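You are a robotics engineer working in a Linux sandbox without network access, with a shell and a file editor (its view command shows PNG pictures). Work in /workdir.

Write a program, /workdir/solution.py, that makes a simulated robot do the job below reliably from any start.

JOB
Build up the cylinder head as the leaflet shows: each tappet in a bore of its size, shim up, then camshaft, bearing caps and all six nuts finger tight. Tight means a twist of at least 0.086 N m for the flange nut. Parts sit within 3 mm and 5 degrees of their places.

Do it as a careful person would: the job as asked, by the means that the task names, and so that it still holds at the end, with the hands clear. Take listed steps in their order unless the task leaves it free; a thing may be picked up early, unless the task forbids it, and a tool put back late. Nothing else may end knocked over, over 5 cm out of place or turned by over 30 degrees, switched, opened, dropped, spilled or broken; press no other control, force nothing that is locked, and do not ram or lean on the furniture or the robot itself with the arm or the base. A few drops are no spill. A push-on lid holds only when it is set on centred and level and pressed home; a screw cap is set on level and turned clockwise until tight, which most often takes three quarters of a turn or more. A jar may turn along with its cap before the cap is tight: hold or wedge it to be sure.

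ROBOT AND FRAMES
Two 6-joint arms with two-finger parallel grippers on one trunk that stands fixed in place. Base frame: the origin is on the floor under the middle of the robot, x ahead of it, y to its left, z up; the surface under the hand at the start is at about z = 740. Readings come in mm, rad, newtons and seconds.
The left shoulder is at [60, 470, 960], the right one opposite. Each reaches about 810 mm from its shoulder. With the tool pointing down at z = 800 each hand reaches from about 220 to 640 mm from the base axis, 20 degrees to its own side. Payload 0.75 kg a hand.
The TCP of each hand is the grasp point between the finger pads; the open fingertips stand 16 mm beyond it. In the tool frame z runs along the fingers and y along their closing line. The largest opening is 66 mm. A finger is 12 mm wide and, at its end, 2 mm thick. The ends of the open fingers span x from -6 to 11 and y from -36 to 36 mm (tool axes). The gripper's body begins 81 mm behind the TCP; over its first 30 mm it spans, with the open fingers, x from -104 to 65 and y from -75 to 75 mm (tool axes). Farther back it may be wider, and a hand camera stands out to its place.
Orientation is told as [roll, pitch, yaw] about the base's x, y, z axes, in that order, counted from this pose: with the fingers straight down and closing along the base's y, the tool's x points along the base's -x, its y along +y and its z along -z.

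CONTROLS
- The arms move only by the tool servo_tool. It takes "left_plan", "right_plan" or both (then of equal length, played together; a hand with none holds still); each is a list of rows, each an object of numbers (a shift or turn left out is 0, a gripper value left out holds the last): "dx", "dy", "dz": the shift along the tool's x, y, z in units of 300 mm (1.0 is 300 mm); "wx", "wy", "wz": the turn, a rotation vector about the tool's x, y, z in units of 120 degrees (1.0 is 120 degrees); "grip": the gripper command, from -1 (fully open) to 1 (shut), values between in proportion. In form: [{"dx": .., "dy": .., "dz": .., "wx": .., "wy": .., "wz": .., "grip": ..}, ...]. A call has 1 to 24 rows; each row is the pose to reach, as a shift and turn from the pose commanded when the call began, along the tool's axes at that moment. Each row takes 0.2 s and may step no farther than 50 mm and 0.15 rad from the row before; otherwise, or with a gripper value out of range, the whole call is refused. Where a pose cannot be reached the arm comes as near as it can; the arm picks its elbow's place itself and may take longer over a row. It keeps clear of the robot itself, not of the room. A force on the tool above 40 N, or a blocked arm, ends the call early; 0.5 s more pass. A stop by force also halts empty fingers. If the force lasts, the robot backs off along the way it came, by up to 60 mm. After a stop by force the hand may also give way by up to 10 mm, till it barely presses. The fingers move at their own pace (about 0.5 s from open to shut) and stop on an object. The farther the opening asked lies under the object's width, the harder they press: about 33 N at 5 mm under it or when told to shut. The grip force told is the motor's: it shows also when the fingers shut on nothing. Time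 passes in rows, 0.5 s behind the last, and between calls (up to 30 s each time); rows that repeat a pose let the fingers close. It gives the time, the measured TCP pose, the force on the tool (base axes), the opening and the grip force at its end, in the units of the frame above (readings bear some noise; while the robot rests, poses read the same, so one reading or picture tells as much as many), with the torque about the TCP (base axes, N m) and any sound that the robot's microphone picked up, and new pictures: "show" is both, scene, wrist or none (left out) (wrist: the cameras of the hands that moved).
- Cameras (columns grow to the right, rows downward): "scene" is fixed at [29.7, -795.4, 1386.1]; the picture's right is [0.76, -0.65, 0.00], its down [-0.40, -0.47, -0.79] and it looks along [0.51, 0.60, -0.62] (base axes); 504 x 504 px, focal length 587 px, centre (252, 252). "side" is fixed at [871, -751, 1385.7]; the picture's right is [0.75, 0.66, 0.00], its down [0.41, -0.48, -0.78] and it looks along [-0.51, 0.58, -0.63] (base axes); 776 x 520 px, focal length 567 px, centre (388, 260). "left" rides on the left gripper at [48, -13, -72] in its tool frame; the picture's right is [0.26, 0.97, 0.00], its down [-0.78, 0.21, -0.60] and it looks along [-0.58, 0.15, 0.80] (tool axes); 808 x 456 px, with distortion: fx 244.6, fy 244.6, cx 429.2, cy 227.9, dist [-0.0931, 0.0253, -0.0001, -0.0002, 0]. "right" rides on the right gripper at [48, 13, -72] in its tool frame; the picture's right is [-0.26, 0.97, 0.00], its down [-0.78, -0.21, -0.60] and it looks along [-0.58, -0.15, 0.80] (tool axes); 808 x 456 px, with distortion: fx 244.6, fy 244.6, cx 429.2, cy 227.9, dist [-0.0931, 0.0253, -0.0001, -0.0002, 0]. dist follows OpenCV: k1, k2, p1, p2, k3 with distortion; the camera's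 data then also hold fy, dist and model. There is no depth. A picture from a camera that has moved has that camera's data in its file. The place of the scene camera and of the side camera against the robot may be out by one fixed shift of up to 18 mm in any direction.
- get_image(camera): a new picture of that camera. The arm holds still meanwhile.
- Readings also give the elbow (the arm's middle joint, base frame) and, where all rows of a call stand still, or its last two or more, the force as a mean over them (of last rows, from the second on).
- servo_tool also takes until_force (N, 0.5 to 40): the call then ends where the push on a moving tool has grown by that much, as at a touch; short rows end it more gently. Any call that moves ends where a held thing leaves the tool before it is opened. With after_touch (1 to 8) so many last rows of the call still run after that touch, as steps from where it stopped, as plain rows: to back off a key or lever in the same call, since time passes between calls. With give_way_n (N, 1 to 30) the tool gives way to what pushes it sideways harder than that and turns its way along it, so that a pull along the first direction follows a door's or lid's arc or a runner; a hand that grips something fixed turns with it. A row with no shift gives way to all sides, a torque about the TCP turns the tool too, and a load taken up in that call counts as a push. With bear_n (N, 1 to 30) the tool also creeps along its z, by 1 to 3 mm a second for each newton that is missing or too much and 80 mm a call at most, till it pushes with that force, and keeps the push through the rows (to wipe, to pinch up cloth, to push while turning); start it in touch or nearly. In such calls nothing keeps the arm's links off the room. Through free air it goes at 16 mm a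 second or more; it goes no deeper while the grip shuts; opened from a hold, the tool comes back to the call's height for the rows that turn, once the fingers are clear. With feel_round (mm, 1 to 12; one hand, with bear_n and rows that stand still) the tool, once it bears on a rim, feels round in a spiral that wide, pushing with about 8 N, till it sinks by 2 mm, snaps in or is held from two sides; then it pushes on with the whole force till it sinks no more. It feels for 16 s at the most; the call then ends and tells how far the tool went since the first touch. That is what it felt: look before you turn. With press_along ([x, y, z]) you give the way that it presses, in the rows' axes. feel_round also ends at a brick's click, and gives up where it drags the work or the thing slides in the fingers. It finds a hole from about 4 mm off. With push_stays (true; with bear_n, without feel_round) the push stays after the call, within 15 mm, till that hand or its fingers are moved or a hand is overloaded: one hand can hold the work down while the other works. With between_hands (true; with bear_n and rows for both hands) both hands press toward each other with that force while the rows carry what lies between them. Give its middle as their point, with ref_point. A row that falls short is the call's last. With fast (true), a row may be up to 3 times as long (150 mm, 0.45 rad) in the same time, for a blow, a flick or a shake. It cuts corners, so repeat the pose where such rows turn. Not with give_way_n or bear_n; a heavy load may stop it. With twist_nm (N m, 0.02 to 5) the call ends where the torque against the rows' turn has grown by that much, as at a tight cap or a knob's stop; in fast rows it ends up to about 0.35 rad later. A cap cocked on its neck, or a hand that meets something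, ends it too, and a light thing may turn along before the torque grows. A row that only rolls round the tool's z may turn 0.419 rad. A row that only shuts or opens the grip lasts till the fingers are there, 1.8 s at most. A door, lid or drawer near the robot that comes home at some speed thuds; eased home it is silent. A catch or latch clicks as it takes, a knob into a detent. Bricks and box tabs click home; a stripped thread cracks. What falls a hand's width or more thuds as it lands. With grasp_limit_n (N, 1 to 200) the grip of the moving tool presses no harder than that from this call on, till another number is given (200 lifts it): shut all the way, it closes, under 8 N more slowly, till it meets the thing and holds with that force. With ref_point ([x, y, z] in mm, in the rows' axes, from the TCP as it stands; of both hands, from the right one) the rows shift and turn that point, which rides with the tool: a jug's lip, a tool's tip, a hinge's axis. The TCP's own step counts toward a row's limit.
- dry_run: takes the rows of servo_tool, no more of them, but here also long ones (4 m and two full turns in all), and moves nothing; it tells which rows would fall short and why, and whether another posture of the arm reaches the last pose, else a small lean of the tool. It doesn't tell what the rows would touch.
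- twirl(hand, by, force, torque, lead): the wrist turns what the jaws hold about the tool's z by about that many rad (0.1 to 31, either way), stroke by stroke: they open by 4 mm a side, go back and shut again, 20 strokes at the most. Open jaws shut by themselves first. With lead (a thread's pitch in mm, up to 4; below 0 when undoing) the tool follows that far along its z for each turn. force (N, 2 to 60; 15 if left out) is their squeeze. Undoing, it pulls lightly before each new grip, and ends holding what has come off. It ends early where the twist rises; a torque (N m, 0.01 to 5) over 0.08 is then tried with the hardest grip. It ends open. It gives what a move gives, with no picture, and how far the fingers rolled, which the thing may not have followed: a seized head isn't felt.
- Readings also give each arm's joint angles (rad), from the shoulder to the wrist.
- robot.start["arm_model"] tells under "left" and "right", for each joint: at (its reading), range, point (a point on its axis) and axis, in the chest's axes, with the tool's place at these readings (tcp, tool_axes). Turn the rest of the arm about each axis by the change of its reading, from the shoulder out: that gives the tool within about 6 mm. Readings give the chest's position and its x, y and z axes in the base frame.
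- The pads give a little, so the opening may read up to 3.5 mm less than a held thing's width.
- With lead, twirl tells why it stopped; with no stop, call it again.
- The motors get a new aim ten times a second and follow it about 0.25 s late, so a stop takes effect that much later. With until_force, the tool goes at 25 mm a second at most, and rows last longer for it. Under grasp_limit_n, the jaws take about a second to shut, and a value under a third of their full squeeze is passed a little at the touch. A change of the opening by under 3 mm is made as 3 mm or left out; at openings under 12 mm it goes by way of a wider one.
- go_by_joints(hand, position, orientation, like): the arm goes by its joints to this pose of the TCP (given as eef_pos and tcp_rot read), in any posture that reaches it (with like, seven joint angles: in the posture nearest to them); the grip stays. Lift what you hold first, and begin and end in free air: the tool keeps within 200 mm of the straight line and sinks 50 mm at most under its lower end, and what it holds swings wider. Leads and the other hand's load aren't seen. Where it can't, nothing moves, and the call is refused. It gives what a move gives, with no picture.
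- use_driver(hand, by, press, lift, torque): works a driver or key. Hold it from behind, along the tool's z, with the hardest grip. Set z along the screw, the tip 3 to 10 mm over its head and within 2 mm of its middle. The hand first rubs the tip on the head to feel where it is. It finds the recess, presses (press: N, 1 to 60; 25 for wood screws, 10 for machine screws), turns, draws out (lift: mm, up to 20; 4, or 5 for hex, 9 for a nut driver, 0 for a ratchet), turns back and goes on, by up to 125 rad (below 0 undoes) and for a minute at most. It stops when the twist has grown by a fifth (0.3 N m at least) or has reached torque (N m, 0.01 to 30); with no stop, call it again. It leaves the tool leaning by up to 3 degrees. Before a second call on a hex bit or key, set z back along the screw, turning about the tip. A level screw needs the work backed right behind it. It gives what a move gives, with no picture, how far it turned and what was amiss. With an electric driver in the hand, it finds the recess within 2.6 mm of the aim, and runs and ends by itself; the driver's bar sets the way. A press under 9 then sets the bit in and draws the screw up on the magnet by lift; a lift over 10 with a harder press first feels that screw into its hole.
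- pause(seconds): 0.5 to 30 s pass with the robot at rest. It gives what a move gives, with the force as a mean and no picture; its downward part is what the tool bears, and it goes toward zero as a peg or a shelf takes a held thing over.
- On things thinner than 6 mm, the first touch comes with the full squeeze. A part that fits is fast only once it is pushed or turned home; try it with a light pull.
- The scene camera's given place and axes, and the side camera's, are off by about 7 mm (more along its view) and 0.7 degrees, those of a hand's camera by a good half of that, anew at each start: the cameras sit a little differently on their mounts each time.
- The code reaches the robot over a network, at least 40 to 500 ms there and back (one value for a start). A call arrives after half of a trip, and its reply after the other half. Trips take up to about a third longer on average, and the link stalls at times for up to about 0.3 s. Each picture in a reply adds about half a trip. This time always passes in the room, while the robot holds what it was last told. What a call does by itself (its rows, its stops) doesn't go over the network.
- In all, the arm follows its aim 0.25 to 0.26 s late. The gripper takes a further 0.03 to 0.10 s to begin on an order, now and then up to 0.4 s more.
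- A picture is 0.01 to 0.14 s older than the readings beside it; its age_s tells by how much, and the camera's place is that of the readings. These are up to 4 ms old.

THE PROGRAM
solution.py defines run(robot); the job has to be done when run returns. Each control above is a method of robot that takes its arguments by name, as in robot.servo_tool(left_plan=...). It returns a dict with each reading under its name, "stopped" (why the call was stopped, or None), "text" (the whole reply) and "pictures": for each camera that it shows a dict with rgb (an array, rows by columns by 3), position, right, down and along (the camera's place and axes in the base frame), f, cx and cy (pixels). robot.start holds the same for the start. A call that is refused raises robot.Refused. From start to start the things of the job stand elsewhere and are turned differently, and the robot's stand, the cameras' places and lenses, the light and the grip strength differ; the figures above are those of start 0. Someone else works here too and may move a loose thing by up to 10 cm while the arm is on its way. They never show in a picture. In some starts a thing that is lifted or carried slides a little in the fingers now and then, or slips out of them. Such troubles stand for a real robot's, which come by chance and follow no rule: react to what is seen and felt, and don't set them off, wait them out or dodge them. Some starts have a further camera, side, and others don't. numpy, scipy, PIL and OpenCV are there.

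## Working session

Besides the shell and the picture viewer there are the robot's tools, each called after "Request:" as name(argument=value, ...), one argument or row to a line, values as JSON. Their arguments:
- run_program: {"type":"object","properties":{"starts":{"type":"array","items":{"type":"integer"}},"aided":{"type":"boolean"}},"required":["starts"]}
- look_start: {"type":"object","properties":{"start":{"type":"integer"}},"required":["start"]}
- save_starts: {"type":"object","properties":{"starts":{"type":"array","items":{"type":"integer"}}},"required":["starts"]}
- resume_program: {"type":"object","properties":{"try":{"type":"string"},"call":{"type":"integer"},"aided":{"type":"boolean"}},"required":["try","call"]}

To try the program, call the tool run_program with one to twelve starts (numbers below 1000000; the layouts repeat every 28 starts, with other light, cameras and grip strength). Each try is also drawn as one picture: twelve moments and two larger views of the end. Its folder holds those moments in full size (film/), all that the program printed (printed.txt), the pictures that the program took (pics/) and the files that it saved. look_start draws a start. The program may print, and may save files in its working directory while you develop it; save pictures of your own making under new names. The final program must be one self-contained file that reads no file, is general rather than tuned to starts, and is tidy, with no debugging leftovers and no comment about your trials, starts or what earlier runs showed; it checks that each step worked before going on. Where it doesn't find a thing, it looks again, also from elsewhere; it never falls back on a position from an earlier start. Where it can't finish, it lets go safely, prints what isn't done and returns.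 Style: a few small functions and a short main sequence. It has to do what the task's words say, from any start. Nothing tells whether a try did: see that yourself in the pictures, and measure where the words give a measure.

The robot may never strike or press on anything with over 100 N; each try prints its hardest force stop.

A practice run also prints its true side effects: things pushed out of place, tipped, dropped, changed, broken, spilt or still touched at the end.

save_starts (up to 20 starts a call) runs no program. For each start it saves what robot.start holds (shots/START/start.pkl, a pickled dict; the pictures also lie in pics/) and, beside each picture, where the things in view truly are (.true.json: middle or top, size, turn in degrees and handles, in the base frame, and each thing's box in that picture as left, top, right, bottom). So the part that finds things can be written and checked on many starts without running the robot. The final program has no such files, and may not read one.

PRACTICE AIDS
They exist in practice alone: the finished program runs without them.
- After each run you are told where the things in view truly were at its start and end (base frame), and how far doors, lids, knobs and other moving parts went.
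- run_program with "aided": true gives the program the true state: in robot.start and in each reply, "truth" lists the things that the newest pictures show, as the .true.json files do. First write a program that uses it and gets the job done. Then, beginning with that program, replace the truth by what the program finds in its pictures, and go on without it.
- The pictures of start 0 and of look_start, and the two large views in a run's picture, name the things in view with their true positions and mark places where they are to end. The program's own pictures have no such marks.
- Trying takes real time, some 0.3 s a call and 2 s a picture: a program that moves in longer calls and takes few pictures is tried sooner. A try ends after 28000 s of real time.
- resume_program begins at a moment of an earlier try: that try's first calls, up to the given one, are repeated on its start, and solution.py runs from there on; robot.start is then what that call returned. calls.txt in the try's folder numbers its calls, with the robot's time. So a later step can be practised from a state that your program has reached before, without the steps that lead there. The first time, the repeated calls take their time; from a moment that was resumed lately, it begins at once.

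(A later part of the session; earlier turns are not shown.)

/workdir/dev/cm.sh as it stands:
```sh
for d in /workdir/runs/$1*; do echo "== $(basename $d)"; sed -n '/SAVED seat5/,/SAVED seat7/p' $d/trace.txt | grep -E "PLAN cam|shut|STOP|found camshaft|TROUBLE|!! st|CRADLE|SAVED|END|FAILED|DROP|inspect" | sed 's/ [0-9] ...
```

Request:
run_program(
  starts=[0,1,2,4,6,7,9,12,14,17,21,24],
  aided=true,
)

```text
start 0: the program ran to its end; ended at 188 s after 100 calls; force stops 0; side effects: none; picture: runs/044_start0/film.png
truly, at the start (base frame, mm): large tappet middle [434.0, 218.0, 757.0], turned -73.0 degrees; small tappet middle [455.0, 152.0, 757.0], turned -73.0 degrees; large tappet middle [396.0, 133.0, 757.0], turned -73.0 degrees; small tappet middle [493.0, 237.0, 757.0], turned -73.0 degrees; large tappet middle [375.0, 200.0, 757.0], turned -73.0 degrees; small tappet middle [514.0, 170.0, 757.0], turned -73.0 degrees; camshaft middle [334.0, -122.0, 780.0], turned -93.0 degrees; bearing cap middle [611.0, -399.0, 754.0], turned -104.0 degrees; bearing cap middle [597.0, -455.0, 754.0], turned -104.0 degrees; bearing cap middle [583.0, -511.0, 754.0], turned -104.0 degrees; flange nut middle [534.0, -379.0, 750.0], turned -104.0 degrees; flange nut middle [490.0, -368.0, 750.0], turned -104.0 degrees; flange nut middle [520.0, -436.0, 750.0], turned -104.0 degrees; flange nut middle [475.0, -424.0, 750.0], turned -104.0 degrees; flange nut middle [506.0, -492.0, 750.0], turned -104.0 degrees; flange nut middle [461.0, -481.0, 750.0], turned -104.0 degrees
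truly, at the end (base frame, mm): large tappet middle [434.0, 218.0, 757.0], turned -73.0 degrees; small tappet middle [455.0, 152.0, 757.0], turned -73.0 degrees; large tappet middle [396.0, 133.0, 757.0], turned -73.0 degrees; small tappet middle [493.0, 237.0, 757.0], turned -73.0 degrees; large tappet middle [375.0, 200.0, 757.0], turned -73.0 degrees; small tappet middle [514.0, 170.0, 757.0], turned -73.0 degrees; camshaft middle [500.0, -142.0, 842.0], turned -90.0 degrees; bearing cap middle [611.0, -399.0, 754.0], turned -104.0 degrees; bearing cap middle [597.0, -455.0, 754.0], turned -104.0 degrees; bearing cap middle [583.0, -511.0, 754.0], turned -104.0 degrees; flange nut middle [534.0, -379.0, 750.0], turned -104.0 degrees; flange nut middle [490.0, -368.0, 750.0], turned -104.0 degrees; flange nut middle [520.0, -436.0, 750.0], turned -104.0 degrees; flange nut middle [475.0, -424.0, 750.0], turned -104.0 degrees; flange nut middle [506.0, -492.0, 750.0], turned -104.0 degrees; flange nut middle [461.0, -481.0, 750.0], turned -104.0 degrees

start 1: the program ran to its end; ended at 1507 s after 293 calls; force stops 0; side effects: none; picture: runs/044_start1/film.png
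truly, at the start (base frame, mm): large tappet middle [408.0, 280.0, 757.0], turned -100.0 degrees; small tappet middle [396.0, 211.0, 757.0], turned -100.0 degrees; large tappet middle [335.0, 222.0, 757.0], turned -100.0 degrees; small tappet middle [469.0, 269.0, 757.0], turned -100.0 degrees; large tappet middle [347.0, 291.0, 757.0], turned -100.0 degrees; small tappet middle [457.0, 200.0, 757.0], turned -100.0 degrees; camshaft middle [543.0, -148.0, 763.0], turned -94.0 degrees; bearing cap middle [450.0, -435.0, 754.0], turned -118.0 degrees; bearing cap middle [422.0, -486.0, 754.0], turned -118.0 degrees; bearing cap middle [395.0, -537.0, 754.0], turned -118.0 degrees; flange nut middle [380.0, -397.0, 750.0], turned -118.0 degrees; flange nut middle [340.0, -375.0, 750.0], turned -118.0 degrees; flange nut middle [353.0, -448.0, 750.0], turned -118.0 degrees; flange nut middle [312.0, -426.0, 750.0], turned -118.0 degrees; flange nut middle [325.0, -499.0, 750.0], turned -118.0 degrees; flange nut middle [285.0, -478.0, 750.0], turned -118.0 degrees
truly, at the end (base frame, mm): large tappet middle [408.0, 280.0, 757.0], turned -100.0 degrees; small tappet middle [396.0, 211.0, 757.0], turned -100.0 degrees; large tappet middle [335.0, 222.0, 757.0], turned -100.0 degrees; small tappet middle [469.0, 269.0, 757.0], turned -100.0 degrees; large tappet middle [347.0, 291.0, 757.0], turned -100.0 degrees; small tappet middle [457.0, 200.0, 757.0], turned -100.0 degrees; camshaft middle [622.0, -96.0, 763.0], turned -89.0 degrees; bearing cap middle [450.0, -435.0, 754.0], turned -118.0 degrees; bearing cap middle [422.0, -486.0, 754.0], turned -118.0 degrees; bearing cap middle [395.0, -537.0, 754.0], turned -118.0 degrees; flange nut middle [380.0, -397.0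, 750.0], turned -118.0 degrees; flange nut middle [340.0, -375.0, 750.0], turned -118.0 degrees; flange nut middle [353.0, -448.0, 750.0], turned -118.0 degrees; flange nut middle [312.0, -426.0, 750.0], turned -118.0 degrees; flange nut middle [325.0, -499.0, 750.0], turned -118.0 degrees; flange nut middle [285.0, -478.0, 750.0], turned -118.0 degrees

start 2: the program ran to its end; ended at 206 s after 99 calls; force stops 0; side effects: none; picture: runs/044_start2/film.png
truly, at the start (base frame, mm): large tappet middle [382.0, 295.0, 757.0], turned -102.0 degrees; small tappet middle [368.0, 226.0, 757.0], turned -102.0 degrees; large tappet middle [307.0, 239.0, 757.0], turned -102.0 degrees; small tappet middle [443.0, 282.0, 757.0], turned -102.0 degrees; large tappet middle [321.0, 308.0, 757.0], turned -102.0 degrees; small tappet middle [428.0, 214.0, 757.0], turned -102.0 degrees; camshaft middle [293.0, -45.0, 780.0], turned -93.0 degrees; bearing cap middle [532.0, -298.0, 754.0], turned -94.0 degrees; bearing cap middle [528.0, -356.0, 754.0], turned -94.0 degrees; bearing cap middle [524.0, -414.0, 754.0], turned -94.0 degrees; flange nut middle [453.0, -293.0, 750.0], turned -94.0 degrees; flange nut middle [407.0, -290.0, 750.0], turned -94.0 degrees; flange nut middle [449.0, -351.0, 750.0], turned -94.0 degrees; flange nut middle [403.0, -347.0, 750.0], turned -94.0 degrees; flange nut middle [445.0, -408.0, 750.0], turned -94.0 degrees; flange nut middle [399.0, -405.0, 750.0], turned -94.0 degrees
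truly, at the end (base frame, mm): large tappet middle [382.0, 295.0, 757.0], turned -102.0 degrees; small tappet middle [368.0, 226.0, 757.0], turned -102.0 degrees; large tappet middle [307.0, 239.0, 757.0], turned -102.0 degrees; small tappet middle [443.0, 282.0, 757.0], turned -102.0 degrees; large tappet middle [321.0, 308.0, 757.0], turned -102.0 degrees; small tappet middle [428.0, 214.0, 757.0], turned -102.0 degrees; camshaft middle [450.0, -41.0, 842.0], turned -90.0 degrees; bearing cap middle [532.0, -298.0, 754.0], turned -94.0 degrees; bearing cap middle [528.0, -356.0, 754.0], turned -94.0 degrees; bearing cap middle [524.0, -414.0, 754.0], turned -94.0 degrees; flange nut middle [453.0, -293.0, 750.0], turned -94.0 degrees; flange nut middle [407.0, -290.0, 750.0], turned -94.0 degrees; flange nut middle [449.0, -351.0, 750.0], turned -94.0 degrees; flange nut middle [403.0, -347.0, 750.0], turned -94.0 degrees; flange nut middle [445.0, -408.0, 750.0], turned -94.0 degrees; flange nut middle [399.0, -405.0, 750.0], turned -94.0 degrees

start 4: the program ran to its end; ended at 271 s after 130 calls; force stops 0; side effects: none; picture: runs/044_start4/film.png
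truly, at the start (base frame, mm): large tappet middle [489.0, 311.0, 757.0], turned -124.0 degrees; small tappet middle [450.0, 253.0, 757.0], turned -124.0 degrees; large tappet middle [398.0, 288.0, 757.0], turned -124.0 degrees; small tappet middle [540.0, 277.0, 757.0], turned -124.0 degrees; large tappet middle [438.0, 346.0, 757.0], turned -124.0 degrees; small tappet middle [501.0, 219.0, 757.0], turned -124.0 degrees; camshaft middle [455.0, -244.0, 763.0], turned 175.0 degrees; bearing cap middle [528.0, -318.0, 754.0], turned -97.0 degrees; bearing cap middle [521.0, -375.0, 754.0], turned -97.0 degrees; bearing cap middle [513.0, -433.0, 754.0], turned -97.0 degrees; flange nut middle [450.0, -307.0, 750.0], turned -97.0 degrees; flange nut middle [404.0, -301.0, 750.0], turned -97.0 degrees; flange nut middle [442.0, -365.0, 750.0], turned -97.0 degrees; flange nut middle [397.0, -359.0, 750.0], turned -97.0 degrees; flange nut middle [435.0, -422.0, 750.0], turned -97.0 degrees; flange nut middle [389.0, -417.0, 750.0], turned -97.0 degrees
truly, at the end (base frame, mm): large tappet middle [489.0, 311.0, 757.0], turned -124.0 degrees; small tappet middle [450.0, 253.0, 757.0], turned -124.0 degrees; large tappet middle [398.0, 288.0, 757.0], turned -124.0 degrees; small tappet middle [540.0, 277.0, 757.0], turned -124.0 degrees; large tappet middle [438.0, 346.0, 757.0], turned -124.0 degrees; small tappet middle [501.0, 219.0, 757.0], turned -124.0 degrees; camshaft middle [450.0, 8.0, 842.0], turned -90.0 degrees; bearing cap middle [528.0, -318.0, 754.0], turned -97.0 degrees; bearing cap middle [521.0, -375.0, 754.0], turned -97.0 degrees; bearing cap middle [513.0, -433.0, 754.0], turned -97.0 degrees; flange nut middle [450.0, -307.0, 750.0],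 turned -97.0 degrees; flange nut middle [404.0, -301.0, 750.0], turned -97.0 degrees; flange nut middle [442.0, -365.0, 750.0], turned -97.0 degrees; flange nut middle [397.0, -359.0, 750.0], turned -97.0 degrees; flange nut middle [435.0, -422.0, 750.0], turned -97.0 degrees; flange nut middle [389.0, -417.0, 750.0], turned -97.0 degrees

start 6: the program ran to its end; ended at 562 s after 308 calls; force stops 0; side effects: none; picture: runs/044_start6/film.png
truly, at the start (base frame, mm): large tappet middle [633.0, 299.0, 757.0], turned -83.0 degrees; small tappet middle [642.0, 229.0, 757.0], turned -83.0 degrees; large tappet middle [581.0, 221.0, 757.0], turned -83.0 degrees; small tappet middle [695.0, 307.0, 757.0], turned -83.0 degrees; large tappet middle [572.0, 291.0, 757.0], turned -83.0 degrees; small tappet middle [704.0, 237.0, 757.0], turned -83.0 degrees; camshaft middle [374.0, -35.0, 780.0], turned -99.0 degrees; bearing cap middle [599.0, -361.0, 754.0], turned -99.0 degrees; bearing cap middle [591.0, -418.0, 754.0], turned -99.0 degrees; bearing cap middle [582.0, -476.0, 754.0], turned -99.0 degrees; flange nut middle [521.0, -349.0, 750.0], turned -99.0 degrees; flange nut middle [476.0, -342.0, 750.0], turned -99.0 degrees; flange nut middle [513.0, -406.0, 750.0], turned -99.0 degrees; flange nut middle [467.0, -400.0, 750.0], turned -99.0 degrees; flange nut middle [504.0, -464.0, 750.0], turned -99.0 degrees; flange nut middle [459.0, -457.0, 750.0], turned -99.0 degrees
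truly, at the end (base frame, mm): large tappet middle [633.0, 299.0, 757.0], turned -83.0 degrees; small tappet middle [642.0, 229.0, 757.0], turned -83.0 degrees; large tappet middle [581.0, 221.0, 757.0], turned -83.0 degrees; small tappet middle [695.0, 307.0, 757.0], turned -83.0 degrees; large tappet middle [572.0, 291.0, 757.0], turned -83.0 degrees; small tappet middle [704.0, 237.0, 757.0], turned -83.0 degrees; camshaft middle [550.0, -41.0, 842.0], turned -90.0 degrees; bearing cap middle [599.0, -361.0, 754.0], turned -99.0 degrees; bearing cap middle [591.0, -418.0, 754.0], turned -99.0 degrees; bearing cap middle [582.0, -476.0, 754.0], turned -99.0 degrees; flange nut middle [521.0, -349.0, 750.0], turned -99.0 degrees; flange nut middle [476.0, -342.0, 750.0], turned -99.0 degrees; flange nut middle [513.0, -406.0, 750.0], turned -99.0 degrees; flange nut middle [467.0, -400.0, 750.0], turned -99.0 degrees; flange nut middle [504.0, -464.0, 750.0], turned -99.0 degrees; flange nut middle [459.0, -457.0, 750.0], turned -99.0 degrees

start 7: the program ran to its end; ended at 348 s after 141 calls; force stops 0; side effects: none; picture: runs/044_start7/film.png
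truly, at the start (base frame, mm): large tappet middle [388.0, 378.0, 757.0], turned -80.0 degrees; small tappet middle [401.0, 309.0, 757.0], turned -80.0 degrees; large tappet middle [340.0, 298.0, 757.0], turned -80.0 degrees; small tappet middle [449.0, 389.0, 757.0], turned -80.0 degrees; large tappet middle [327.0, 367.0, 757.0], turned -80.0 degrees; small tappet middle [462.0, 320.0, 757.0], turned -80.0 degrees; camshaft middle [365.0, 62.0, 780.0], turned -89.0 degrees; bearing cap middle [527.0, -175.0, 754.0], turned -72.0 degrees; bearing cap middle [546.0, -230.0, 754.0], turned -72.0 degrees; bearing cap middle [564.0, -285.0, 754.0], turned -72.0 degrees; flange nut middle [452.0, -200.0, 750.0], turned -72.0 degrees; flange nut middle [409.0, -215.0, 750.0], turned -72.0 degrees; flange nut middle [471.0, -255.0, 750.0], turned -72.0 degrees; flange nut middle [427.0, -270.0, 750.0], turned -72.0 degrees; flange nut middle [489.0, -310.0, 750.0], turned -72.0 degrees; flange nut middle [445.0, -325.0, 750.0], turned -72.0 degrees
truly, at the end (base frame, mm): large tappet middle [388.0, 378.0, 757.0], turned -80.0 degrees; small tappet middle [401.0, 309.0, 757.0], turned -80.0 degrees; large tappet middle [340.0, 298.0, 757.0], turned -80.0 degrees; small tappet middle [449.0, 389.0, 757.0], turned -80.0 degrees; large tappet middle [327.0, 367.0, 757.0], turned -80.0 degrees; small tappet middle [462.0, 320.0, 757.0], turned -80.0 degrees; camshaft middle [500.0, 58.0, 842.0], turned -90.0 degrees; bearing cap middle [527.0, -175.0, 754.0], turned -72.0 degrees; bearing cap middle [546.0, -230.0, 754.0], turned -72.0 degrees; bearing cap middle [564.0, -285.0, 754.0], turned -72.0 degrees; flange nut middle [452.0, -200.0, 750.0], turned -72.0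 degrees; flange nut middle [409.0, -215.0, 750.0], turned -72.0 degrees; flange nut middle [471.0, -255.0, 750.0], turned -72.0 degrees; flange nut middle [427.0, -270.0, 750.0], turned -72.0 degrees; flange nut middle [489.0, -310.0, 750.0], turned -72.0 degrees; flange nut middle [445.0, -325.0, 750.0], turned -72.0 degrees

start 9: the program ran to its end; ended at 335 s after 158 calls; force stops 0; side effects: none; picture: runs/044_start9/film.png
truly, at the start (base frame, mm): large tappet middle [499.0, 229.0, 757.0], turned -121.0 degrees; small tappet middle [463.0, 169.0, 757.0], turned -121.0 degrees; large tappet middle [409.0, 201.0, 757.0], turned -121.0 degrees; small tappet middle [552.0, 197.0, 757.0], turned -121.0 degrees; large tappet middle [446.0, 261.0, 757.0], turned -121.0 degrees; small tappet middle [516.0, 137.0, 757.0], turned -121.0 degrees; camshaft middle [274.0, -62.0, 780.0], turned -93.0 degrees; bearing cap middle [444.0, -397.0, 754.0], turned -103.0 degrees; bearing cap middle [431.0, -453.0, 754.0], turned -103.0 degrees; bearing cap middle [418.0, -510.0, 754.0], turned -103.0 degrees; flange nut middle [367.0, -379.0, 750.0], turned -103.0 degrees; flange nut middle [322.0, -369.0, 750.0], turned -103.0 degrees; flange nut middle [354.0, -436.0, 750.0], turned -103.0 degrees; flange nut middle [309.0, -425.0, 750.0], turned -103.0 degrees; flange nut middle [341.0, -492.0, 750.0], turned -103.0 degrees; flange nut middle [296.0, -482.0, 750.0], turned -103.0 degrees
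truly, at the end (base frame, mm): large tappet middle [499.0, 229.0, 757.0], turned -121.0 degrees; small tappet middle [463.0, 169.0, 757.0], turned -121.0 degrees; large tappet middle [409.0, 201.0, 757.0], turned -121.0 degrees; small tappet middle [552.0, 197.0, 757.0], turned -121.0 degrees; large tappet middle [446.0, 261.0, 757.0], turned -121.0 degrees; small tappet middle [516.0, 137.0, 757.0], turned -121.0 degrees; camshaft middle [450.0, -92.0, 842.0], turned -90.0 degrees; bearing cap middle [444.0, -397.0, 754.0], turned -103.0 degrees; bearing cap middle [431.0, -453.0, 754.0], turned -103.0 degrees; bearing cap middle [418.0, -510.0, 754.0], turned -103.0 degrees; flange nut middle [367.0, -379.0, 750.0], turned -103.0 degrees; flange nut middle [322.0, -369.0, 750.0], turned -103.0 degrees; flange nut middle [354.0, -436.0, 750.0], turned -103.0 degrees; flange nut middle [309.0, -425.0, 750.0], turned -103.0 degrees; flange nut middle [341.0, -492.0, 750.0], turned -103.0 degrees; flange nut middle [296.0, -482.0, 750.0], turned -103.0 degrees

start 12: the program ran to its end; ended at 808 s after 270 calls; force stops 0; side effects: none; picture: runs/044_start12/film.png
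truly, at the start (base frame, mm): large tappet middle [539.0, 359.0, 757.0], turned -70.0 degrees; small tappet middle [562.0, 293.0, 757.0], turned -70.0 degrees; large tappet middle [504.0, 272.0, 757.0], turned -70.0 degrees; small tappet middle [597.0, 379.0, 757.0], turned -70.0 degrees; large tappet middle [480.0, 338.0, 757.0], turned -70.0 degrees; small tappet middle [621.0, 313.0, 757.0], turned -70.0 degrees; camshaft middle [413.0, 6.0, 780.0], turned -95.0 degrees; bearing cap middle [681.0, -296.0, 754.0], turned -122.0 degrees; bearing cap middle [650.0, -345.0, 754.0], turned -122.0 degrees; bearing cap middle [619.0, -394.0, 754.0], turned -122.0 degrees; flange nut middle [615.0, -254.0, 750.0], turned -122.0 degrees; flange nut middle [576.0, -229.0, 750.0], turned -122.0 degrees; flange nut middle [584.0, -303.0, 750.0], turned -122.0 degrees; flange nut middle [545.0, -278.0, 750.0], turned -122.0 degrees; flange nut middle [553.0, -352.0, 750.0], turned -122.0 degrees; flange nut middle [514.0, -327.0, 750.0], turned -122.0 degrees
truly, at the end (base frame, mm): large tappet middle [539.0, 359.0, 757.0], turned -70.0 degrees; small tappet middle [562.0, 293.0, 757.0], turned -70.0 degrees; large tappet middle [504.0, 272.0, 757.0], turned -70.0 degrees; small tappet middle [597.0, 379.0, 757.0], turned -70.0 degrees; large tappet middle [480.0, 338.0, 757.0], turned -70.0 degrees; small tappet middle [621.0, 313.0, 757.0], turned -70.0 degrees; camshaft middle [600.0, 9.0, 842.0], turned -90.0 degrees; bearing cap middle [681.0, -296.0, 754.0], turned -122.0 degrees; bearing cap middle [650.0, -345.0, 754.0], turned -122.0 degrees; bearing cap middle [619.0, -394.0, 754.0], turned -122.0 degrees; flange nut middle [615.0, -254.0, 750.0], turned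 -122.0 degrees; flange nut middle [576.0, -229.0, 750.0], turned -122.0 degrees; flange nut middle [584.0, -303.0, 750.0], turned -122.0 degrees; flange nut middle [545.0, -278.0, 750.0], turned -122.0 degrees; flange nut middle [553.0, -352.0, 750.0], turned -122.0 degrees; flange nut middle [514.0, -327.0, 750.0], turned -122.0 degrees

start 14: the program ran to its end; ended at 256 s after 130 calls; force stops 0; side effects: none; picture: runs/044_start14/film.png
truly, at the start (base frame, mm): large tappet middle [611.0, 257.0, 757.0], turned -74.0 degrees; small tappet middle [631.0, 189.0, 757.0], turned -74.0 degrees; large tappet middle [571.0, 172.0, 757.0], turned -74.0 degrees; small tappet middle [670.0, 274.0, 757.0], turned -74.0 degrees; large tappet middle [551.0, 239.0, 757.0], turned -74.0 degrees; small tappet middle [690.0, 207.0, 757.0], turned -74.0 degrees; camshaft middle [430.0, -67.0, 780.0], turned -90.0 degrees; bearing cap middle [545.0, -381.0, 754.0], turned -89.0 degrees; bearing cap middle [546.0, -439.0, 754.0], turned -89.0 degrees; bearing cap middle [547.0, -497.0, 754.0], turned -89.0 degrees; flange nut middle [466.0, -382.0, 750.0], turned -89.0 degrees; flange nut middle [420.0, -383.0, 750.0], turned -89.0 degrees; flange nut middle [467.0, -440.0, 750.0], turned -89.0 degrees; flange nut middle [421.0, -441.0, 750.0], turned -89.0 degrees; flange nut middle [468.0, -498.0, 750.0], turned -89.0 degrees; flange nut middle [422.0, -499.0, 750.0], turned -89.0 degrees
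truly, at the end (base frame, mm): large tappet middle [611.0, 257.0, 757.0], turned -74.0 degrees; small tappet middle [631.0, 189.0, 757.0], turned -74.0 degrees; large tappet middle [571.0, 172.0, 757.0], turned -74.0 degrees; small tappet middle [671.0, 274.0, 757.0], turned -74.0 degrees; large tappet middle [552.0, 239.0, 757.0], turned -74.0 degrees; small tappet middle [690.0, 207.0, 757.0], turned -74.0 degrees; camshaft middle [600.0, -92.0, 842.0], turned -90.0 degrees; bearing cap middle [545.0, -381.0, 754.0], turned -89.0 degrees; bearing cap middle [546.0, -439.0, 754.0], turned -89.0 degrees; bearing cap middle [547.0, -497.0, 754.0], turned -89.0 degrees; flange nut middle [466.0, -382.0, 750.0], turned -89.0 degrees; flange nut middle [420.0, -383.0, 750.0], turned -89.0 degrees; flange nut middle [467.0, -440.0, 750.0], turned -89.0 degrees; flange nut middle [421.0, -441.0, 750.0], turned -89.0 degrees; flange nut middle [468.0, -498.0, 750.0], turned -89.0 degrees; flange nut middle [422.0, -499.0, 750.0], turned -89.0 degrees

start 17: the program ran to its end; ended at 239 s after 101 calls; force stops 0; side effects: none; picture: runs/044_start17/film.png
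truly, at the start (base frame, mm): large tappet middle [489.0, 373.0, 757.0], turned -105.0 degrees; small tappet middle [470.0, 305.0, 757.0], turned -105.0 degrees; large tappet middle [410.0, 322.0, 757.0], turned -105.0 degrees; small tappet middle [548.0, 356.0, 757.0], turned -105.0 degrees; large tappet middle [429.0, 389.0, 757.0], turned -105.0 degrees; small tappet middle [530.0, 289.0, 757.0], turned -105.0 degrees; camshaft middle [338.0, 2.0, 780.0], turned -101.0 degrees; bearing cap middle [478.0, -288.0, 754.0], turned -93.0 degrees; bearing cap middle [475.0, -346.0, 754.0], turned -93.0 degrees; bearing cap middle [472.0, -404.0, 754.0], turned -93.0 degrees; flange nut middle [399.0, -284.0, 750.0], turned -93.0 degrees; flange nut middle [353.0, -281.0, 750.0], turned -93.0 degrees; flange nut middle [396.0, -342.0, 750.0], turned -93.0 degrees; flange nut middle [350.0, -339.0, 750.0], turned -93.0 degrees; flange nut middle [393.0, -400.0, 750.0], turned -93.0 degrees; flange nut middle [347.0, -397.0, 750.0], turned -93.0 degrees
truly, at the end (base frame, mm): large tappet middle [489.0, 373.0, 757.0], turned -105.0 degrees; small tappet middle [470.0, 305.0, 757.0], turned -105.0 degrees; large tappet middle [410.0, 322.0, 757.0], turned -105.0 degrees; small tappet middle [548.0, 356.0, 757.0], turned -105.0 degrees; large tappet middle [429.0, 389.0, 757.0], turned -105.0 degrees; small tappet middle [530.0, 289.0, 757.0], turned -105.0 degrees; camshaft middle [500.0, 9.0, 842.0], turned -90.0 degrees; bearing cap middle [478.0, -288.0, 754.0], turned -93.0 degrees; bearing cap middle [475.0, -346.0, 754.0], turned -93.0 degrees; bearing cap middle [472.0, -404.0, 754.0], turned -93.0 degrees; flange nut middle [399.0, -284.0, 750.0], turned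 -93.0 degrees; flange nut middle [353.0, -281.0, 750.0], turned -93.0 degrees; flange nut middle [396.0, -342.0, 750.0], turned -93.0 degrees; flange nut middle [350.0, -339.0, 750.0], turned -93.0 degrees; flange nut middle [393.0, -400.0, 750.0], turned -93.0 degrees; flange nut middle [347.0, -397.0, 750.0], turned -93.0 degrees

start 21: the program ran to its end; ended at 341 s after 157 calls; force stops 0; side effects: none; picture: runs/044_start21/film.png
truly, at the start (base frame, mm): large tappet middle [633.0, 400.0, 757.0], turned -96.0 degrees; small tappet middle [625.0, 331.0, 757.0], turned -96.0 degrees; large tappet middle [564.0, 338.0, 757.0], turned -96.0 degrees; small tappet middle [695.0, 393.0, 757.0], turned -96.0 degrees; large tappet middle [572.0, 407.0, 757.0], turned -96.0 degrees; small tappet middle [687.0, 324.0, 757.0], turned -96.0 degrees; camshaft middle [464.0, 7.0, 780.0], turned -91.0 degrees; bearing cap middle [610.0, -254.0, 754.0], turned -101.0 degrees; bearing cap middle [599.0, -311.0, 754.0], turned -101.0 degrees; bearing cap middle [588.0, -368.0, 754.0], turned -101.0 degrees; flange nut middle [533.0, -239.0, 750.0], turned -101.0 degrees; flange nut middle [488.0, -230.0, 750.0], turned -101.0 degrees; flange nut middle [522.0, -296.0, 750.0], turned -101.0 degrees; flange nut middle [477.0, -287.0, 750.0], turned -101.0 degrees; flange nut middle [511.0, -353.0, 750.0], turned -101.0 degrees; flange nut middle [466.0, -344.0, 750.0], turned -101.0 degrees
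truly, at the end (base frame, mm): large tappet middle [633.0, 400.0, 757.0], turned -96.0 degrees; small tappet middle [625.0, 331.0, 757.0], turned -96.0 degrees; large tappet middle [564.0, 338.0, 757.0], turned -96.0 degrees; small tappet middle [695.0, 393.0, 757.0], turned -96.0 degrees; large tappet middle [572.0, 407.0, 757.0], turned -96.0 degrees; small tappet middle [687.0, 324.0, 757.0], turned -96.0 degrees; camshaft middle [600.0, 58.0, 842.0], turned -90.0 degrees; bearing cap middle [610.0, -254.0, 754.0], turned -101.0 degrees; bearing cap middle [599.0, -311.0, 754.0], turned -101.0 degrees; bearing cap middle [588.0, -368.0, 754.0], turned -101.0 degrees; flange nut middle [533.0, -239.0, 750.0], turned -101.0 degrees; flange nut middle [488.0, -230.0, 750.0], turned -101.0 degrees; flange nut middle [522.0, -296.0, 750.0], turned -101.0 degrees; flange nut middle [477.0, -287.0, 750.0], turned -101.0 degrees; flange nut middle [511.0, -353.0, 750.0], turned -101.0 degrees; flange nut middle [466.0, -344.0, 750.0], turned -101.0 degrees

start 24: the program ran to its end; ended at 236 s after 124 calls; force stops 0; side effects: none; picture: runs/044_start24/film.png
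truly, at the start (base frame, mm): large tappet middle [446.0, 215.0, 757.0], turned -78.0 degrees; small tappet middle [461.0, 146.0, 757.0], turned -78.0 degrees; large tappet middle [400.0, 133.0, 757.0], turned -78.0 degrees; small tappet middle [507.0, 227.0, 757.0], turned -78.0 degrees; large tappet middle [386.0, 202.0, 757.0], turned -78.0 degrees; small tappet middle [521.0, 159.0, 757.0], turned -78.0 degrees; camshaft middle [284.0, -154.0, 780.0], turned -103.0 degrees; bearing cap middle [513.0, -390.0, 754.0], turned -95.0 degrees; bearing cap middle [508.0, -447.0, 754.0], turned -95.0 degrees; bearing cap middle [503.0, -505.0, 754.0], turned -95.0 degrees; flange nut middle [434.0, -383.0, 750.0], turned -95.0 degrees; flange nut middle [388.0, -379.0, 750.0], turned -95.0 degrees; flange nut middle [429.0, -440.0, 750.0], turned -95.0 degrees; flange nut middle [383.0, -436.0, 750.0], turned -95.0 degrees; flange nut middle [424.0, -498.0, 750.0], turned -95.0 degrees; flange nut middle [378.0, -494.0, 750.0], turned -95.0 degrees
truly, at the end (base frame, mm): large tappet middle [446.0, 215.0, 757.0], turned -78.0 degrees; small tappet middle [461.0, 146.0, 757.0], turned -78.0 degrees; large tappet middle [400.0, 133.0, 757.0], turned -78.0 degrees; small tappet middle [507.0, 227.0, 757.0], turned -78.0 degrees; large tappet middle [386.0, 202.0, 757.0], turned -78.0 degrees; small tappet middle [521.0, 159.0, 757.0], turned -78.0 degrees; camshaft middle [450.0, -142.0, 842.0], turned -90.0 degrees; bearing cap middle [513.0, -390.0, 754.0], turned -95.0 degrees; bearing cap middle [508.0, -447.0, 754.0], turned -95.0 degrees; bearing cap middle [503.0, -505.0, 754.0], turned -95.0 degrees; flange nut middle [434.0, -383.0, 750.0], turned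 -95.0 degrees; flange nut middle [388.0, -379.0, 750.0], turned -95.0 degrees; flange nut middle [429.0, -440.0, 750.0], turned -95.0 degrees; flange nut middle [383.0, -436.0, 750.0], turned -95.0 degrees; flange nut middle [424.0, -498.0, 750.0], turned -95.0 degrees; flange nut middle [378.0, -494.0, 750.0], turned -95.0 degrees
```

```bash
cd /workdir && sh dev/cm.sh 044 120 | grep -vE "shut|END"
```

```text
== 044_start0
[42] PLAN camshaft [328.3 -140.7 777.9] right 1.21 tilt 0  
[58] STOP seat [495.3 -158.7 841.4] lean 0.0 0 hand 20.27 20.0
[61] DROP [494.1 -158.9 877.3]
[65] TROUBLE dropped
[69] found camshaft (149, 0.74) 21.84 [494.8 -138.4 840.2] 14.33 TRUE [500.0, -141.0, 842.0] yaw -90.0 tilt 12
[72] CRADLE (87, 1.0) [-0.1 0 -0.9 6.1 0.3 -0.6]
[75] inspect (147, 0.69) [10.7 0.1 0 0 0.2 0.5] TRUE [500.0, -141.0, 842.0] yaw -90.0 tilt 12
[75] PLAN camshaft [495.2 -158.7 840.5] right 2.18 tilt 0  
[92] STOP roll [495.3 -158.7 841.4] lean 0.0 0 hand 4.51 10.0
[96] inspect (184, 0.74) [-2.9 -0.2 0 -0.5 0.1 0.7] TRUE [500.0, -142.0, 842.0] yaw -90.0 tilt 4
[96] SAVED seat6 96
[100] CRADLE (88, 1.0) [-0.1 0 -1 6 -0.5 -0.5]
== 044_start1
[64] found camshaft (193, 0.8) 36.29 [543.3 -144.1 761.5] 122.42 TRUE [543.0, -148.0, 763.0] yaw -94.0 tilt 123
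[64] PLAN camshaft [542.1 -164.2 760.7] right 7.98 tilt 170  
[81] STOP seat [396.9 -108.1 841.7] lean 160.0 5 hand 13.79 31.47
[83] DROP [480.3 -119.2 935.4]
[87] TROUBLE dropped
[136] found camshaft (148, 0.65) 11.19 [612.6 -78.5 768.8] 23.57 TRUE [622.0, -96.0, 763.0] yaw -89.0 tilt 124
[140] CRADLE (102, 1.0) [-0 0 0 -0.8 -5 1.8]
[140] PLAN camshaft [613.8 -98.7 767.9] left inf tilt 145  
[140] TROUBLE no way to bring the camshaft to its place
[292] TROUBLE a camshaft is nowhere to be seen
[293] FAILED a camshaft is nowhere to be seen
== 044_start12
[43] PLAN camshaft [412.1 -9.2 779.3] left 3.32 tilt 15  
[59] DROP [426.1 -32.8 816.6]
[63] TROUBLE dropped
[67] found camshaft (203, 0.86) 43.7 [420.2 -14.4 787.6] 57.24 TRUE [420.0, -17.0, 789.0] yaw -96.0 tilt 54
[70] CRADLE (48, 1.0) [-0 0 0.2 -0.9 -5.5 0.5]
[70] PLAN camshaft [418.2 -34.5 787.2] left 7.49 tilt -30  
[86] STOP seat [599.3 -5.9 842.9] lean 60.0 5 hand 31.72 35.53
[102] inspect (163, 0.75) [-58.9 -0.1 -0.1 0.7 0 0] TRUE [600.0, 9.0, 842.0] yaw -90.0 tilt 58
[102] PLAN camshaft [599.3 -5.2 841.4] left inf tilt 145  
[102] TROUBLE no way to bring the camshaft to its place
[107] found camshaft (184, 0.71) 23.15 [598.4 15.4 842.5] 59.08 TRUE [600.0, 9.0, 842.0] yaw -90.0 tilt 58
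[111] CRADLE (88, 1.0) [-0.1 0.1 0.1 -1.3 -6.7 0.1]
[115] inspect (198, 0.68) [-57.5 -0.5 -0 1.5 0.8 0.9] TRUE [600.0, 9.0, 842.0] yaw -90.0 tilt 58
[115] PLAN camshaft [598.6 -4.4 842.3] left 11.35 tilt -30  
[131] STOP roll [599.3 -5.9 842.9] lean 60.0 5 hand 34.59 35.53
[135] inspect (163, 0.75) [-65.5 -0.2 -0.1 0.6 -0 -0.2] TRUE [600.0, 9.0, 842.0] yaw -90.0 tilt 65
[135] PLAN camshaft [599.4 -5.2 841.2] left 13.63 tilt -35  
[150] STOP roll [599.3 -5.9 842.9] lean 80.0 5 hand 37.52 44.81
[154] inspect (148, 0.74) [40 0.1 -0.1 0.8 -0.1 -0.1] TRUE [600.0, 9.0, 842.0] yaw -90.0 tilt 79
[154] PLAN camshaft [599.3 -5.1 841.5] left inf tilt 145  
[154] TROUBLE no way to bring the camshaft to its place
[160] found camshaft (168, 0.69) 14.34 [598.5 15.5 842.3] 78.19 TRUE [600.0, 9.0, 842.0] yaw -90.0 tilt 79
[164] CRADLE (88, 1.0) [-0.1 0.1 0.1 -1.4 -6.8 -0.1]
[168] inspect (113, 0.69) [42.4 0 -0 0.7 0.2 -0.3] TRUE [600.0, 9.0, 842.0] yaw -90.0 tilt 79
[168] PLAN camshaft [599.7 -5.2 841.4] left inf tilt 145  
[168] TROUBLE no way to bring the camshaft to its place
[171] found camshaft (171, 0.7) 21.66 [599.2 15.4 842.4] 79.35 TRUE [600.0, 9.0, 842.0] yaw -90.0 tilt 79
[175] CRADLE (88, 1.0) [-0.1 0.1 0.1 -1.5 -6.7 -0.4]
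[179] inspect (158, 0.65) [40.1 -0.1 -0.3 0.8 -0.1 -0] TRUE [600.0, 9.0, 842.0] yaw -90.0 tilt 79
[179] PLAN camshaft [599.3 -5.1 841.6] left inf tilt 145  
[179] TROUBLE no way to bring the camshaft to its place
[182] found camshaft (172, 0.7) 21.71 [599.2 14.6 843.3] 79.39 TRUE [600.0, 9.0, 842.0] yaw -90.0 tilt 79
[186] CRADLE (88, 1.0) [-0.1 0.1 0.1 -1.4 -6.9 -0.4]
[191] inspect (164, 0.61) [42.1 -0.3 -0.5 1.5 -1 0.2] TRUE [600.0, 9.0, 842.0] yaw -90.0 tilt 79
[191] PLAN camshaft [598.7 -4.4 842.2] left 13.34 tilt -30  
[210] STOP roll [599.3 -5.9 842.9] lean 90.0 5 hand 35.62 41.41
[214] inspect (163, 0.8) [27.8 0.1 -0.2 0.7 -0 -0] TRUE [600.0, 9.0, 842.0] yaw -90.0 tilt 91
[214] PLAN camshaft [599.3 -5.2 841.4] left inf tilt 145  
[214] TROUBLE no way to bring the camshaft to its place
[219] found camshaft (165, 0.68) 20.27 [598.9 15.2 842.6] 92.91 TRUE [600.0, 9.0, 842.0] yaw -90.0 tilt 91
[223] CRADLE (88, 1.0) [-0.1 0.1 0.1 -1.5 -6.8 -0.2]
[227] inspect (113, 0.73) [29.2 -0.1 -0 0.6 -0.2 -0.3] TRUE [600.0, 9.0, 842.0] yaw -90.0 tilt 91
[227] PLAN camshaft [599.4 -5.3 841.7] left inf tilt 145  
[227] TROUBLE no way to bring the camshaft to its place
[230] found camshaft (172, 0.7) 18.52 [599.3 15.3 842.5] 92.48 TRUE [600.0, 9.0, 842.0] yaw -90.0 tilt 91
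[234] CRADLE (89, 1.0) [-0.1 0.1 0.1 -1.2 -6.7 -0.1]
[238] inspect (167, 0.7) [18.7 -0.5 -0.5 0.9 0.1 -0.6] TRUE [600.0, 9.0, 842.0] yaw -90.0 tilt 91
[238] PLAN camshaft [599.8 -5 841.6] left inf tilt 145  
[238] TROUBLE no way to bring the camshaft to its place
[241] found camshaft (167, 0.68) 20.13 [599.4 15 843] 90.73 TRUE [600.0, 9.0, 842.0] yaw -90.0 tilt 91
[245] CRADLE (89, 1.0) [-0.1 0.1 0.1 -1.4 -6.4 -0.1]
[249] inspect (184, 0.66) [31 -0.1 -0.4 1.6 -1.1 0.1] TRUE [600.0, 9.0, 842.0] yaw -90.0 tilt 91
[249] PLAN camshaft [598.7 -4.3 842.3] left 15.38 tilt -30  
[265] STOP roll [599.3 -5.9 842.9] lean 100.0 5 hand 36.28 41.41
[269] inspect (156, 0.76) [19.9 0.1 -0.2 0.7 0.1 -0.1] TRUE [600.0, 9.0, 842.0] yaw -90.0 tilt 99
[269] PLAN camshaft [599.4 -5.2 841.3] left inf tilt 145  
[269] TROUBLE no way to bring the camshaft to its place
[270] FAILED no way to bring the camshaft to its place
== 044_start14
[46] PLAN camshaft [432.3 -81.5 779.5] right 2.12 tilt 10  
[62] STOP seat [602.3 -103.9 843.2] lean 0.0 2.5 hand 30.39 31.47
[63] DROP [458.1 -43.6 848]
[67] TROUBLE dropped
[71] found camshaft (193, 0.67) 21.36 [479.6 -14.7 761.6] 104.71 TRUE [478.0, -21.0, 763.0] yaw -89.0 tilt 104
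[74] CRADLE (76, 1.0) [-0 -0 0.4 0.7 2.4 0.6]
[74] PLAN camshaft [480.3 -34.8 760.7] left 8.6 tilt 162  DRAG [29.95 32.24  0.  ]
[91] PLAN camshaft [504.2 -5.8 761.9] right 4.94 tilt -165  
[108] STOP seat [602.3 -103.9 843.2] lean 120.0 0 hand 38.17 24.81
[126] inspect (141, 0.73) [1.4 -0.3 -0.2 -0.6 0.2 0.1] TRUE [600.0, -92.0, 842.0] yaw -90.0 tilt 121
[126] SAVED seat6 126
[130] CRADLE (78, 1.0) [-0.1 0 0.5 0.1 2.5 0.1]
== 044_start17
[43] PLAN camshaft [338.7 -18.9 780.5] left 1.71 tilt 10  
[60] STOP seat [504.1 -14.5 843.7] lean 0.0 0 hand 21.91 22.27
[63] DROP [501.4 -14.1 898.9]
[67] TROUBLE dropped
[71] found camshaft (198, 0.68) 11.41 [504 5.5 842.2] 9.81 TRUE [500.0, 8.0, 842.0] yaw -90.0 tilt 10
[75] CRADLE (98, 1.0) [-0 0.1 -0 -0.3 2.4 0.7]
[79] inspect (162, 0.65) [-6.5 -0 0.1 -0.3 -0.1 0.1] TRUE [500.0, 8.0, 842.0] yaw -90.0 tilt 10
[79] PLAN camshaft [504.2 -14.9 842.3] left 2.73 tilt -20  
[92] STOP roll [504.1 -14.5 843.7] lean 0.0 0 hand 28.05 22.27
[96] inspect (162, 0.63) [-2.1 -0.5 -0 0.3 0.1 -0.2] TRUE [500.0, 9.0, 842.0] yaw -90.0 tilt 2
[96] SAVED seat6 96
[101] CRADLE (95, 1.0) [-0 0.1 -0.1 -0.6 2.2 1]
== 044_start2
[42] PLAN camshaft [291.8 -63.6 777.8] right 1.49 tilt 5  
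[57] STOP seat [449.8 -58.9 842.2] lean 0.0 0 hand 13.4 11.17
[62] DROP [449.4 -59 873.7]
[66] TROUBLE dropped
[70] found camshaft (161, 0.67) 11.42 [449.4 -38.9 841.1] 9.76 TRUE [450.0, -42.0, 842.0] yaw -90.0 tilt 8
[73] CRADLE (101, 1.0) [-0.1 0.2 -0.4 3 1.2 -0.9]
[76] inspect (143, 0.57) [-9.6 0.8 0 -0.4 0.2 1] TRUE [450.0, -42.0, 842.0] yaw -90.0 tilt 8
[76] PLAN camshaft [449.6 -59.2 841.7] left 4.38 tilt 35  
[90] STOP roll [449.8 -58.9 842.2] lean 0.0 5 hand 36.19 39.67
[94] inspect (142, 0.7) [-1.1 -0.4 -0.1 1.4 -0.1 1.2] TRUE [450.0, -41.0, 842.0] yaw -90.0 tilt 5
[94] SAVED seat6 94
[99] CRADLE (102, 1.0) [-0.1 0.1 -0.3 3 1.6 -0.9]
== 044_start21
[43] PLAN camshaft [467.5 -7.3 779.7] left 2.29 tilt 15  
[59] STOP seat [604.5 42.8 842.8] lean 0.0 2.5 hand 33.51 33.23
[60] DROP [491.8 -37.4 848.3]
[64] TROUBLE dropped
[70] found camshaft (182, 0.67) 11.29 [506 -19.2 763] 127.89 TRUE [501.0, -23.0, 763.0] yaw -91.0 tilt 123
[74] CRADLE (83, 1.0) [-0 -0 -3.1 24 96.7 0.7]
[74] PLAN camshaft [505.7 -39.4 762.2] left 8.1 tilt 160  
[88] STOP seat [604.5 42.8 842.8] lean 140.0 5 hand 39.92 27.99
[111] inspect (213, 0.76) [14.9 0.1 0.1 -0.5 0.1 0.1] TRUE [600.0, 58.0, 842.0] yaw -90.0 tilt 133
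[111] PLAN camshaft [604.7 42.3 841.3] left 5.2 tilt 150  
[125] STOP roll [604.5 42.8 842.8] lean 120.0 2.5 hand 33.14 41.41
[129] inspect (176, 0.7) [2.2 0.2 0.1 -0.6 0.1 0.2] TRUE [600.0, 58.0, 842.0] yaw -90.0 tilt 118
[129] SAVED seat6 129
[134] CRADLE (83, 1.0) [-0 -0 -3 23.9 97.1 0.8]
[157] CRADLE (77, 1.0) [-0.1 -0 -0.2 -8.9 2.7 1.2]
== 044_start24
[40] PLAN camshaft [284.3 -172.6 778.3] right 1.3 tilt 0  
[55] DROP [283.7 -171.9 813.1]
[59] TROUBLE dropped
[63] found camshaft (227, 0.76) 33.92 [285 -150.9 778] 1.33 TRUE [281.0, -153.0, 780.0] yaw -100.0 tilt 2
[66] CRADLE (73, 1.0) [-0.1 0.1 2.8 0.2 3.2 -1.1]
[66] PLAN camshaft [281.6 -170.8 778] right 1.3 tilt 0  
[82] STOP seat [453.6 -159.4 842.3] lean 0.0 0 hand 9.79 10.0
[102] inspect (151, 0.72) [11.5 -0.2 0.1 -0.5 -0.1 -0.2] TRUE [450.0, -142.0, 842.0] yaw -90.0 tilt 12
[102] PLAN camshaft [453.7 -160 840.6] right 1.14 tilt 0  
[116] STOP roll [453.6 -159.4 842.3] lean 0.0 0 hand 8.16 20.0
[120] inspect (141, 0.68) [-0.1 -0.4 0.3 -0.5 -0.6 -0.6] TRUE [450.0, -142.0, 842.0] yaw -90.0 tilt 0
[120] SAVED seat6 120
[124] CRADLE (100, 1.0) [-0.1 0.1 2.9 0.1 3.3 -0.7]
== 044_start4
[41] PLAN camshaft [428.9 -244.2 759.8] right 5.55 tilt 10  
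[55] DROP [452.7 -227.3 800.4]
[59] TROUBLE dropped
[63] found camshaft (208, 0.72) 14.51 [473.2 -228.6 762.9] 30.84 TRUE [480.0, -225.0, 763.0] yaw 175.0 tilt 34
[66] CRADLE (95, 1.0) [-0.1 0.2 -0 -1.4 -4.8 0.6]
[66] PLAN camshaft [453.1 -226.7 762.1] right 5.92 tilt 0  
[82] STOP seat [444.9 -13 842.9] lean 40.0 5 hand 11.28 20.0
[106] inspect (156, 0.74) [-41.6 0 0 -0.6 0.2 0.3] TRUE [450.0, 8.0, 842.0] yaw -90.0 tilt 43
[106] PLAN camshaft [444.7 -13.5 841.7] left 4.3 tilt -30  
[120] STOP roll [444.9 -13 842.9] lean 0.0 5 hand 32.26 41.41
[125] inspect (140, 0.71) [-1 -0.1 -0.1 -0.2 0 0.3] TRUE [450.0, 8.0, 842.0] yaw -90.0 tilt 1
[125] SAVED seat6 125
[130] CRADLE (97, 1.0) [-0.1 0.2 -0 -1.3 -4.7 0.6]
== 044_start6
[42] PLAN camshaft [374.2 -50.6 779.5] right 1.99 tilt 15  
[57] DROP [386.9 -29.4 813.5]
[61] TROUBLE dropped
[65] found camshaft (189, 0.79) 35.66 [381.3 -7.4 790.3] 16.47 TRUE [379.0, -14.0, 792.0] yaw -100.0 tilt 16
[68] CRADLE (51, 1.0) [-0 0 -0.9 0.7 5.5 -0.9]
[68] PLAN camshaft [377.9 -27.3 790.4] right 4.04 tilt 0  DRAG [-21.68   3.74   0.  ]
[83] PLAN camshaft [359.5 -25.9 791.3] right 3.72 tilt 10  
[114] TROUBLE the fingers missed the camshaft
[115] PLAN camshaft [363.1 -26.8 789.7] right 4.03 tilt 0  DRAG [ -3.71 -21.69   0.  ]
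[121] TROUBLE the camshaft has turned
[122] PLAN camshaft [362 -26.5 789.8] right 4.01 tilt 0  DRAG [ -7.2  -43.41   0.  ]
[137] PLAN camshaft [353.2 -69.7 790.2] right 2.0 tilt 15  
[143] TROUBLE the camshaft has turned
[144] PLAN camshaft [364.1 -80 788.2] right 2.0 tilt 15  
[150] TROUBLE the camshaft has turned
[151] PLAN camshaft [350.6 -73.8 781.2] left 4.77 tilt -25  
[208] TROUBLE the fingers missed the camshaft
[209] PLAN camshaft [360 -73 782.4] left 3.95 tilt -25  
[267] TROUBLE the fingers missed the camshaft
[268] PLAN camshaft [371.9 -72.8 781.9] right 3.03 tilt 15  
[288] STOP seat [553.2 -53.6 843.2] lean 0.0 0 hand 55.67 24.81
[305] inspect (134, 0.68) [-0.5 0.2 -0.2 0.2 -0 0.3] TRUE [550.0, -41.0, 842.0] yaw -90.0 tilt 1
[305] SAVED seat6 305
[308] CRADLE (92, 1.0) [-0 0.1 -8.7 -5.6 -5.7 -0.3]
== 044_start7
[43] PLAN camshaft [366.6 42.9 779.3] left 1.31 tilt 5  
[59] STOP seat [501.5 38.4 843] lean 0.0 0 hand 19.49 20.59
[61] DROP [452.7 7.3 933.5]
[65] TROUBLE dropped
[75] found camshaft (194, 0.73) 26.72 [347.2 46.5 764.7] 106.05 TRUE [345.0, 47.0, 764.0] yaw -94.0 tilt 121
[78] CRADLE (57, 0.95) [-0 -0 -46.6 20.2 103.1 0]
[78] PLAN camshaft [345.8 26.4 763.5] left 4.07 tilt -175  
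[82] TROUBLE the camshaft has turned
[83] PLAN camshaft [344.7 26.2 762.9] left 4.14 tilt 180  
[100] STOP seat [501.5 38.4 843] lean 120.0 2.5 hand 21.34 20.0
[117] inspect (154, 0.81) [2.4 -0 -0.1 -0.6 -0.2 -0] TRUE [500.0, 58.0, 842.0] yaw -90.0 tilt 116
[117] SAVED seat6 117
[120] CRADLE (79, 1.0) [-0 -0 -46.7 20.5 103.1 0.2]
[141] CRADLE (86, 1.0) [-0 0 0.1 1.9 0.4 0.4]
== 044_start9
[42] PLAN camshaft [271.5 -77.4 778.3] right 2.62 tilt 15  
[57] STOP seat [449.7 -103.5 842.6] lean 0.0 2.5 hand 24.46 24.81
[59] DROP [341.3 -36.5 933]
[63] TROUBLE dropped
[67] found camshaft (211, 0.83) 33.05 [333.9 -19.5 761.9] 34.26 TRUE [336.0, -26.0, 763.0] yaw -90.0 tilt 34
[70] CRADLE (76, 1.0) [-0 0 0.1 0.7 0.7 0.1]
[70] PLAN camshaft [334.3 -39.7 761.1] right 5.7 tilt 0  
[102] TROUBLE the fingers missed the camshaft
[103] PLAN camshaft [333.4 -40 760.9] right 5.77 tilt -10  
[120] STOP seat [449.7 -103.5 842.6] lean 20.0 5 hand 16.69 10.0
[137] inspect (179, 0.7) [-18.2 -0.1 -0.1 -0.7 0.1 0.1] TRUE [450.0, -92.0, 842.0] yaw -90.0 tilt 17
[137] PLAN camshaft [449.6 -104.2 841.1] right 4.66 tilt 5  
[150] STOP roll [449.7 -103.5 842.6] lean 10.0 5 hand 5.5 11.17
[154] inspect (182, 0.73) [-12.7 -0.2 0.1 -0.5 -0.1 -0.1] TRUE [450.0, -92.0, 842.0] yaw -90.0 tilt 13
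[154] SAVED seat6 154
[158] CRADLE (76, 1.0) [-0 0.1 -0.3 -5.4 0.9 -0.1]
```

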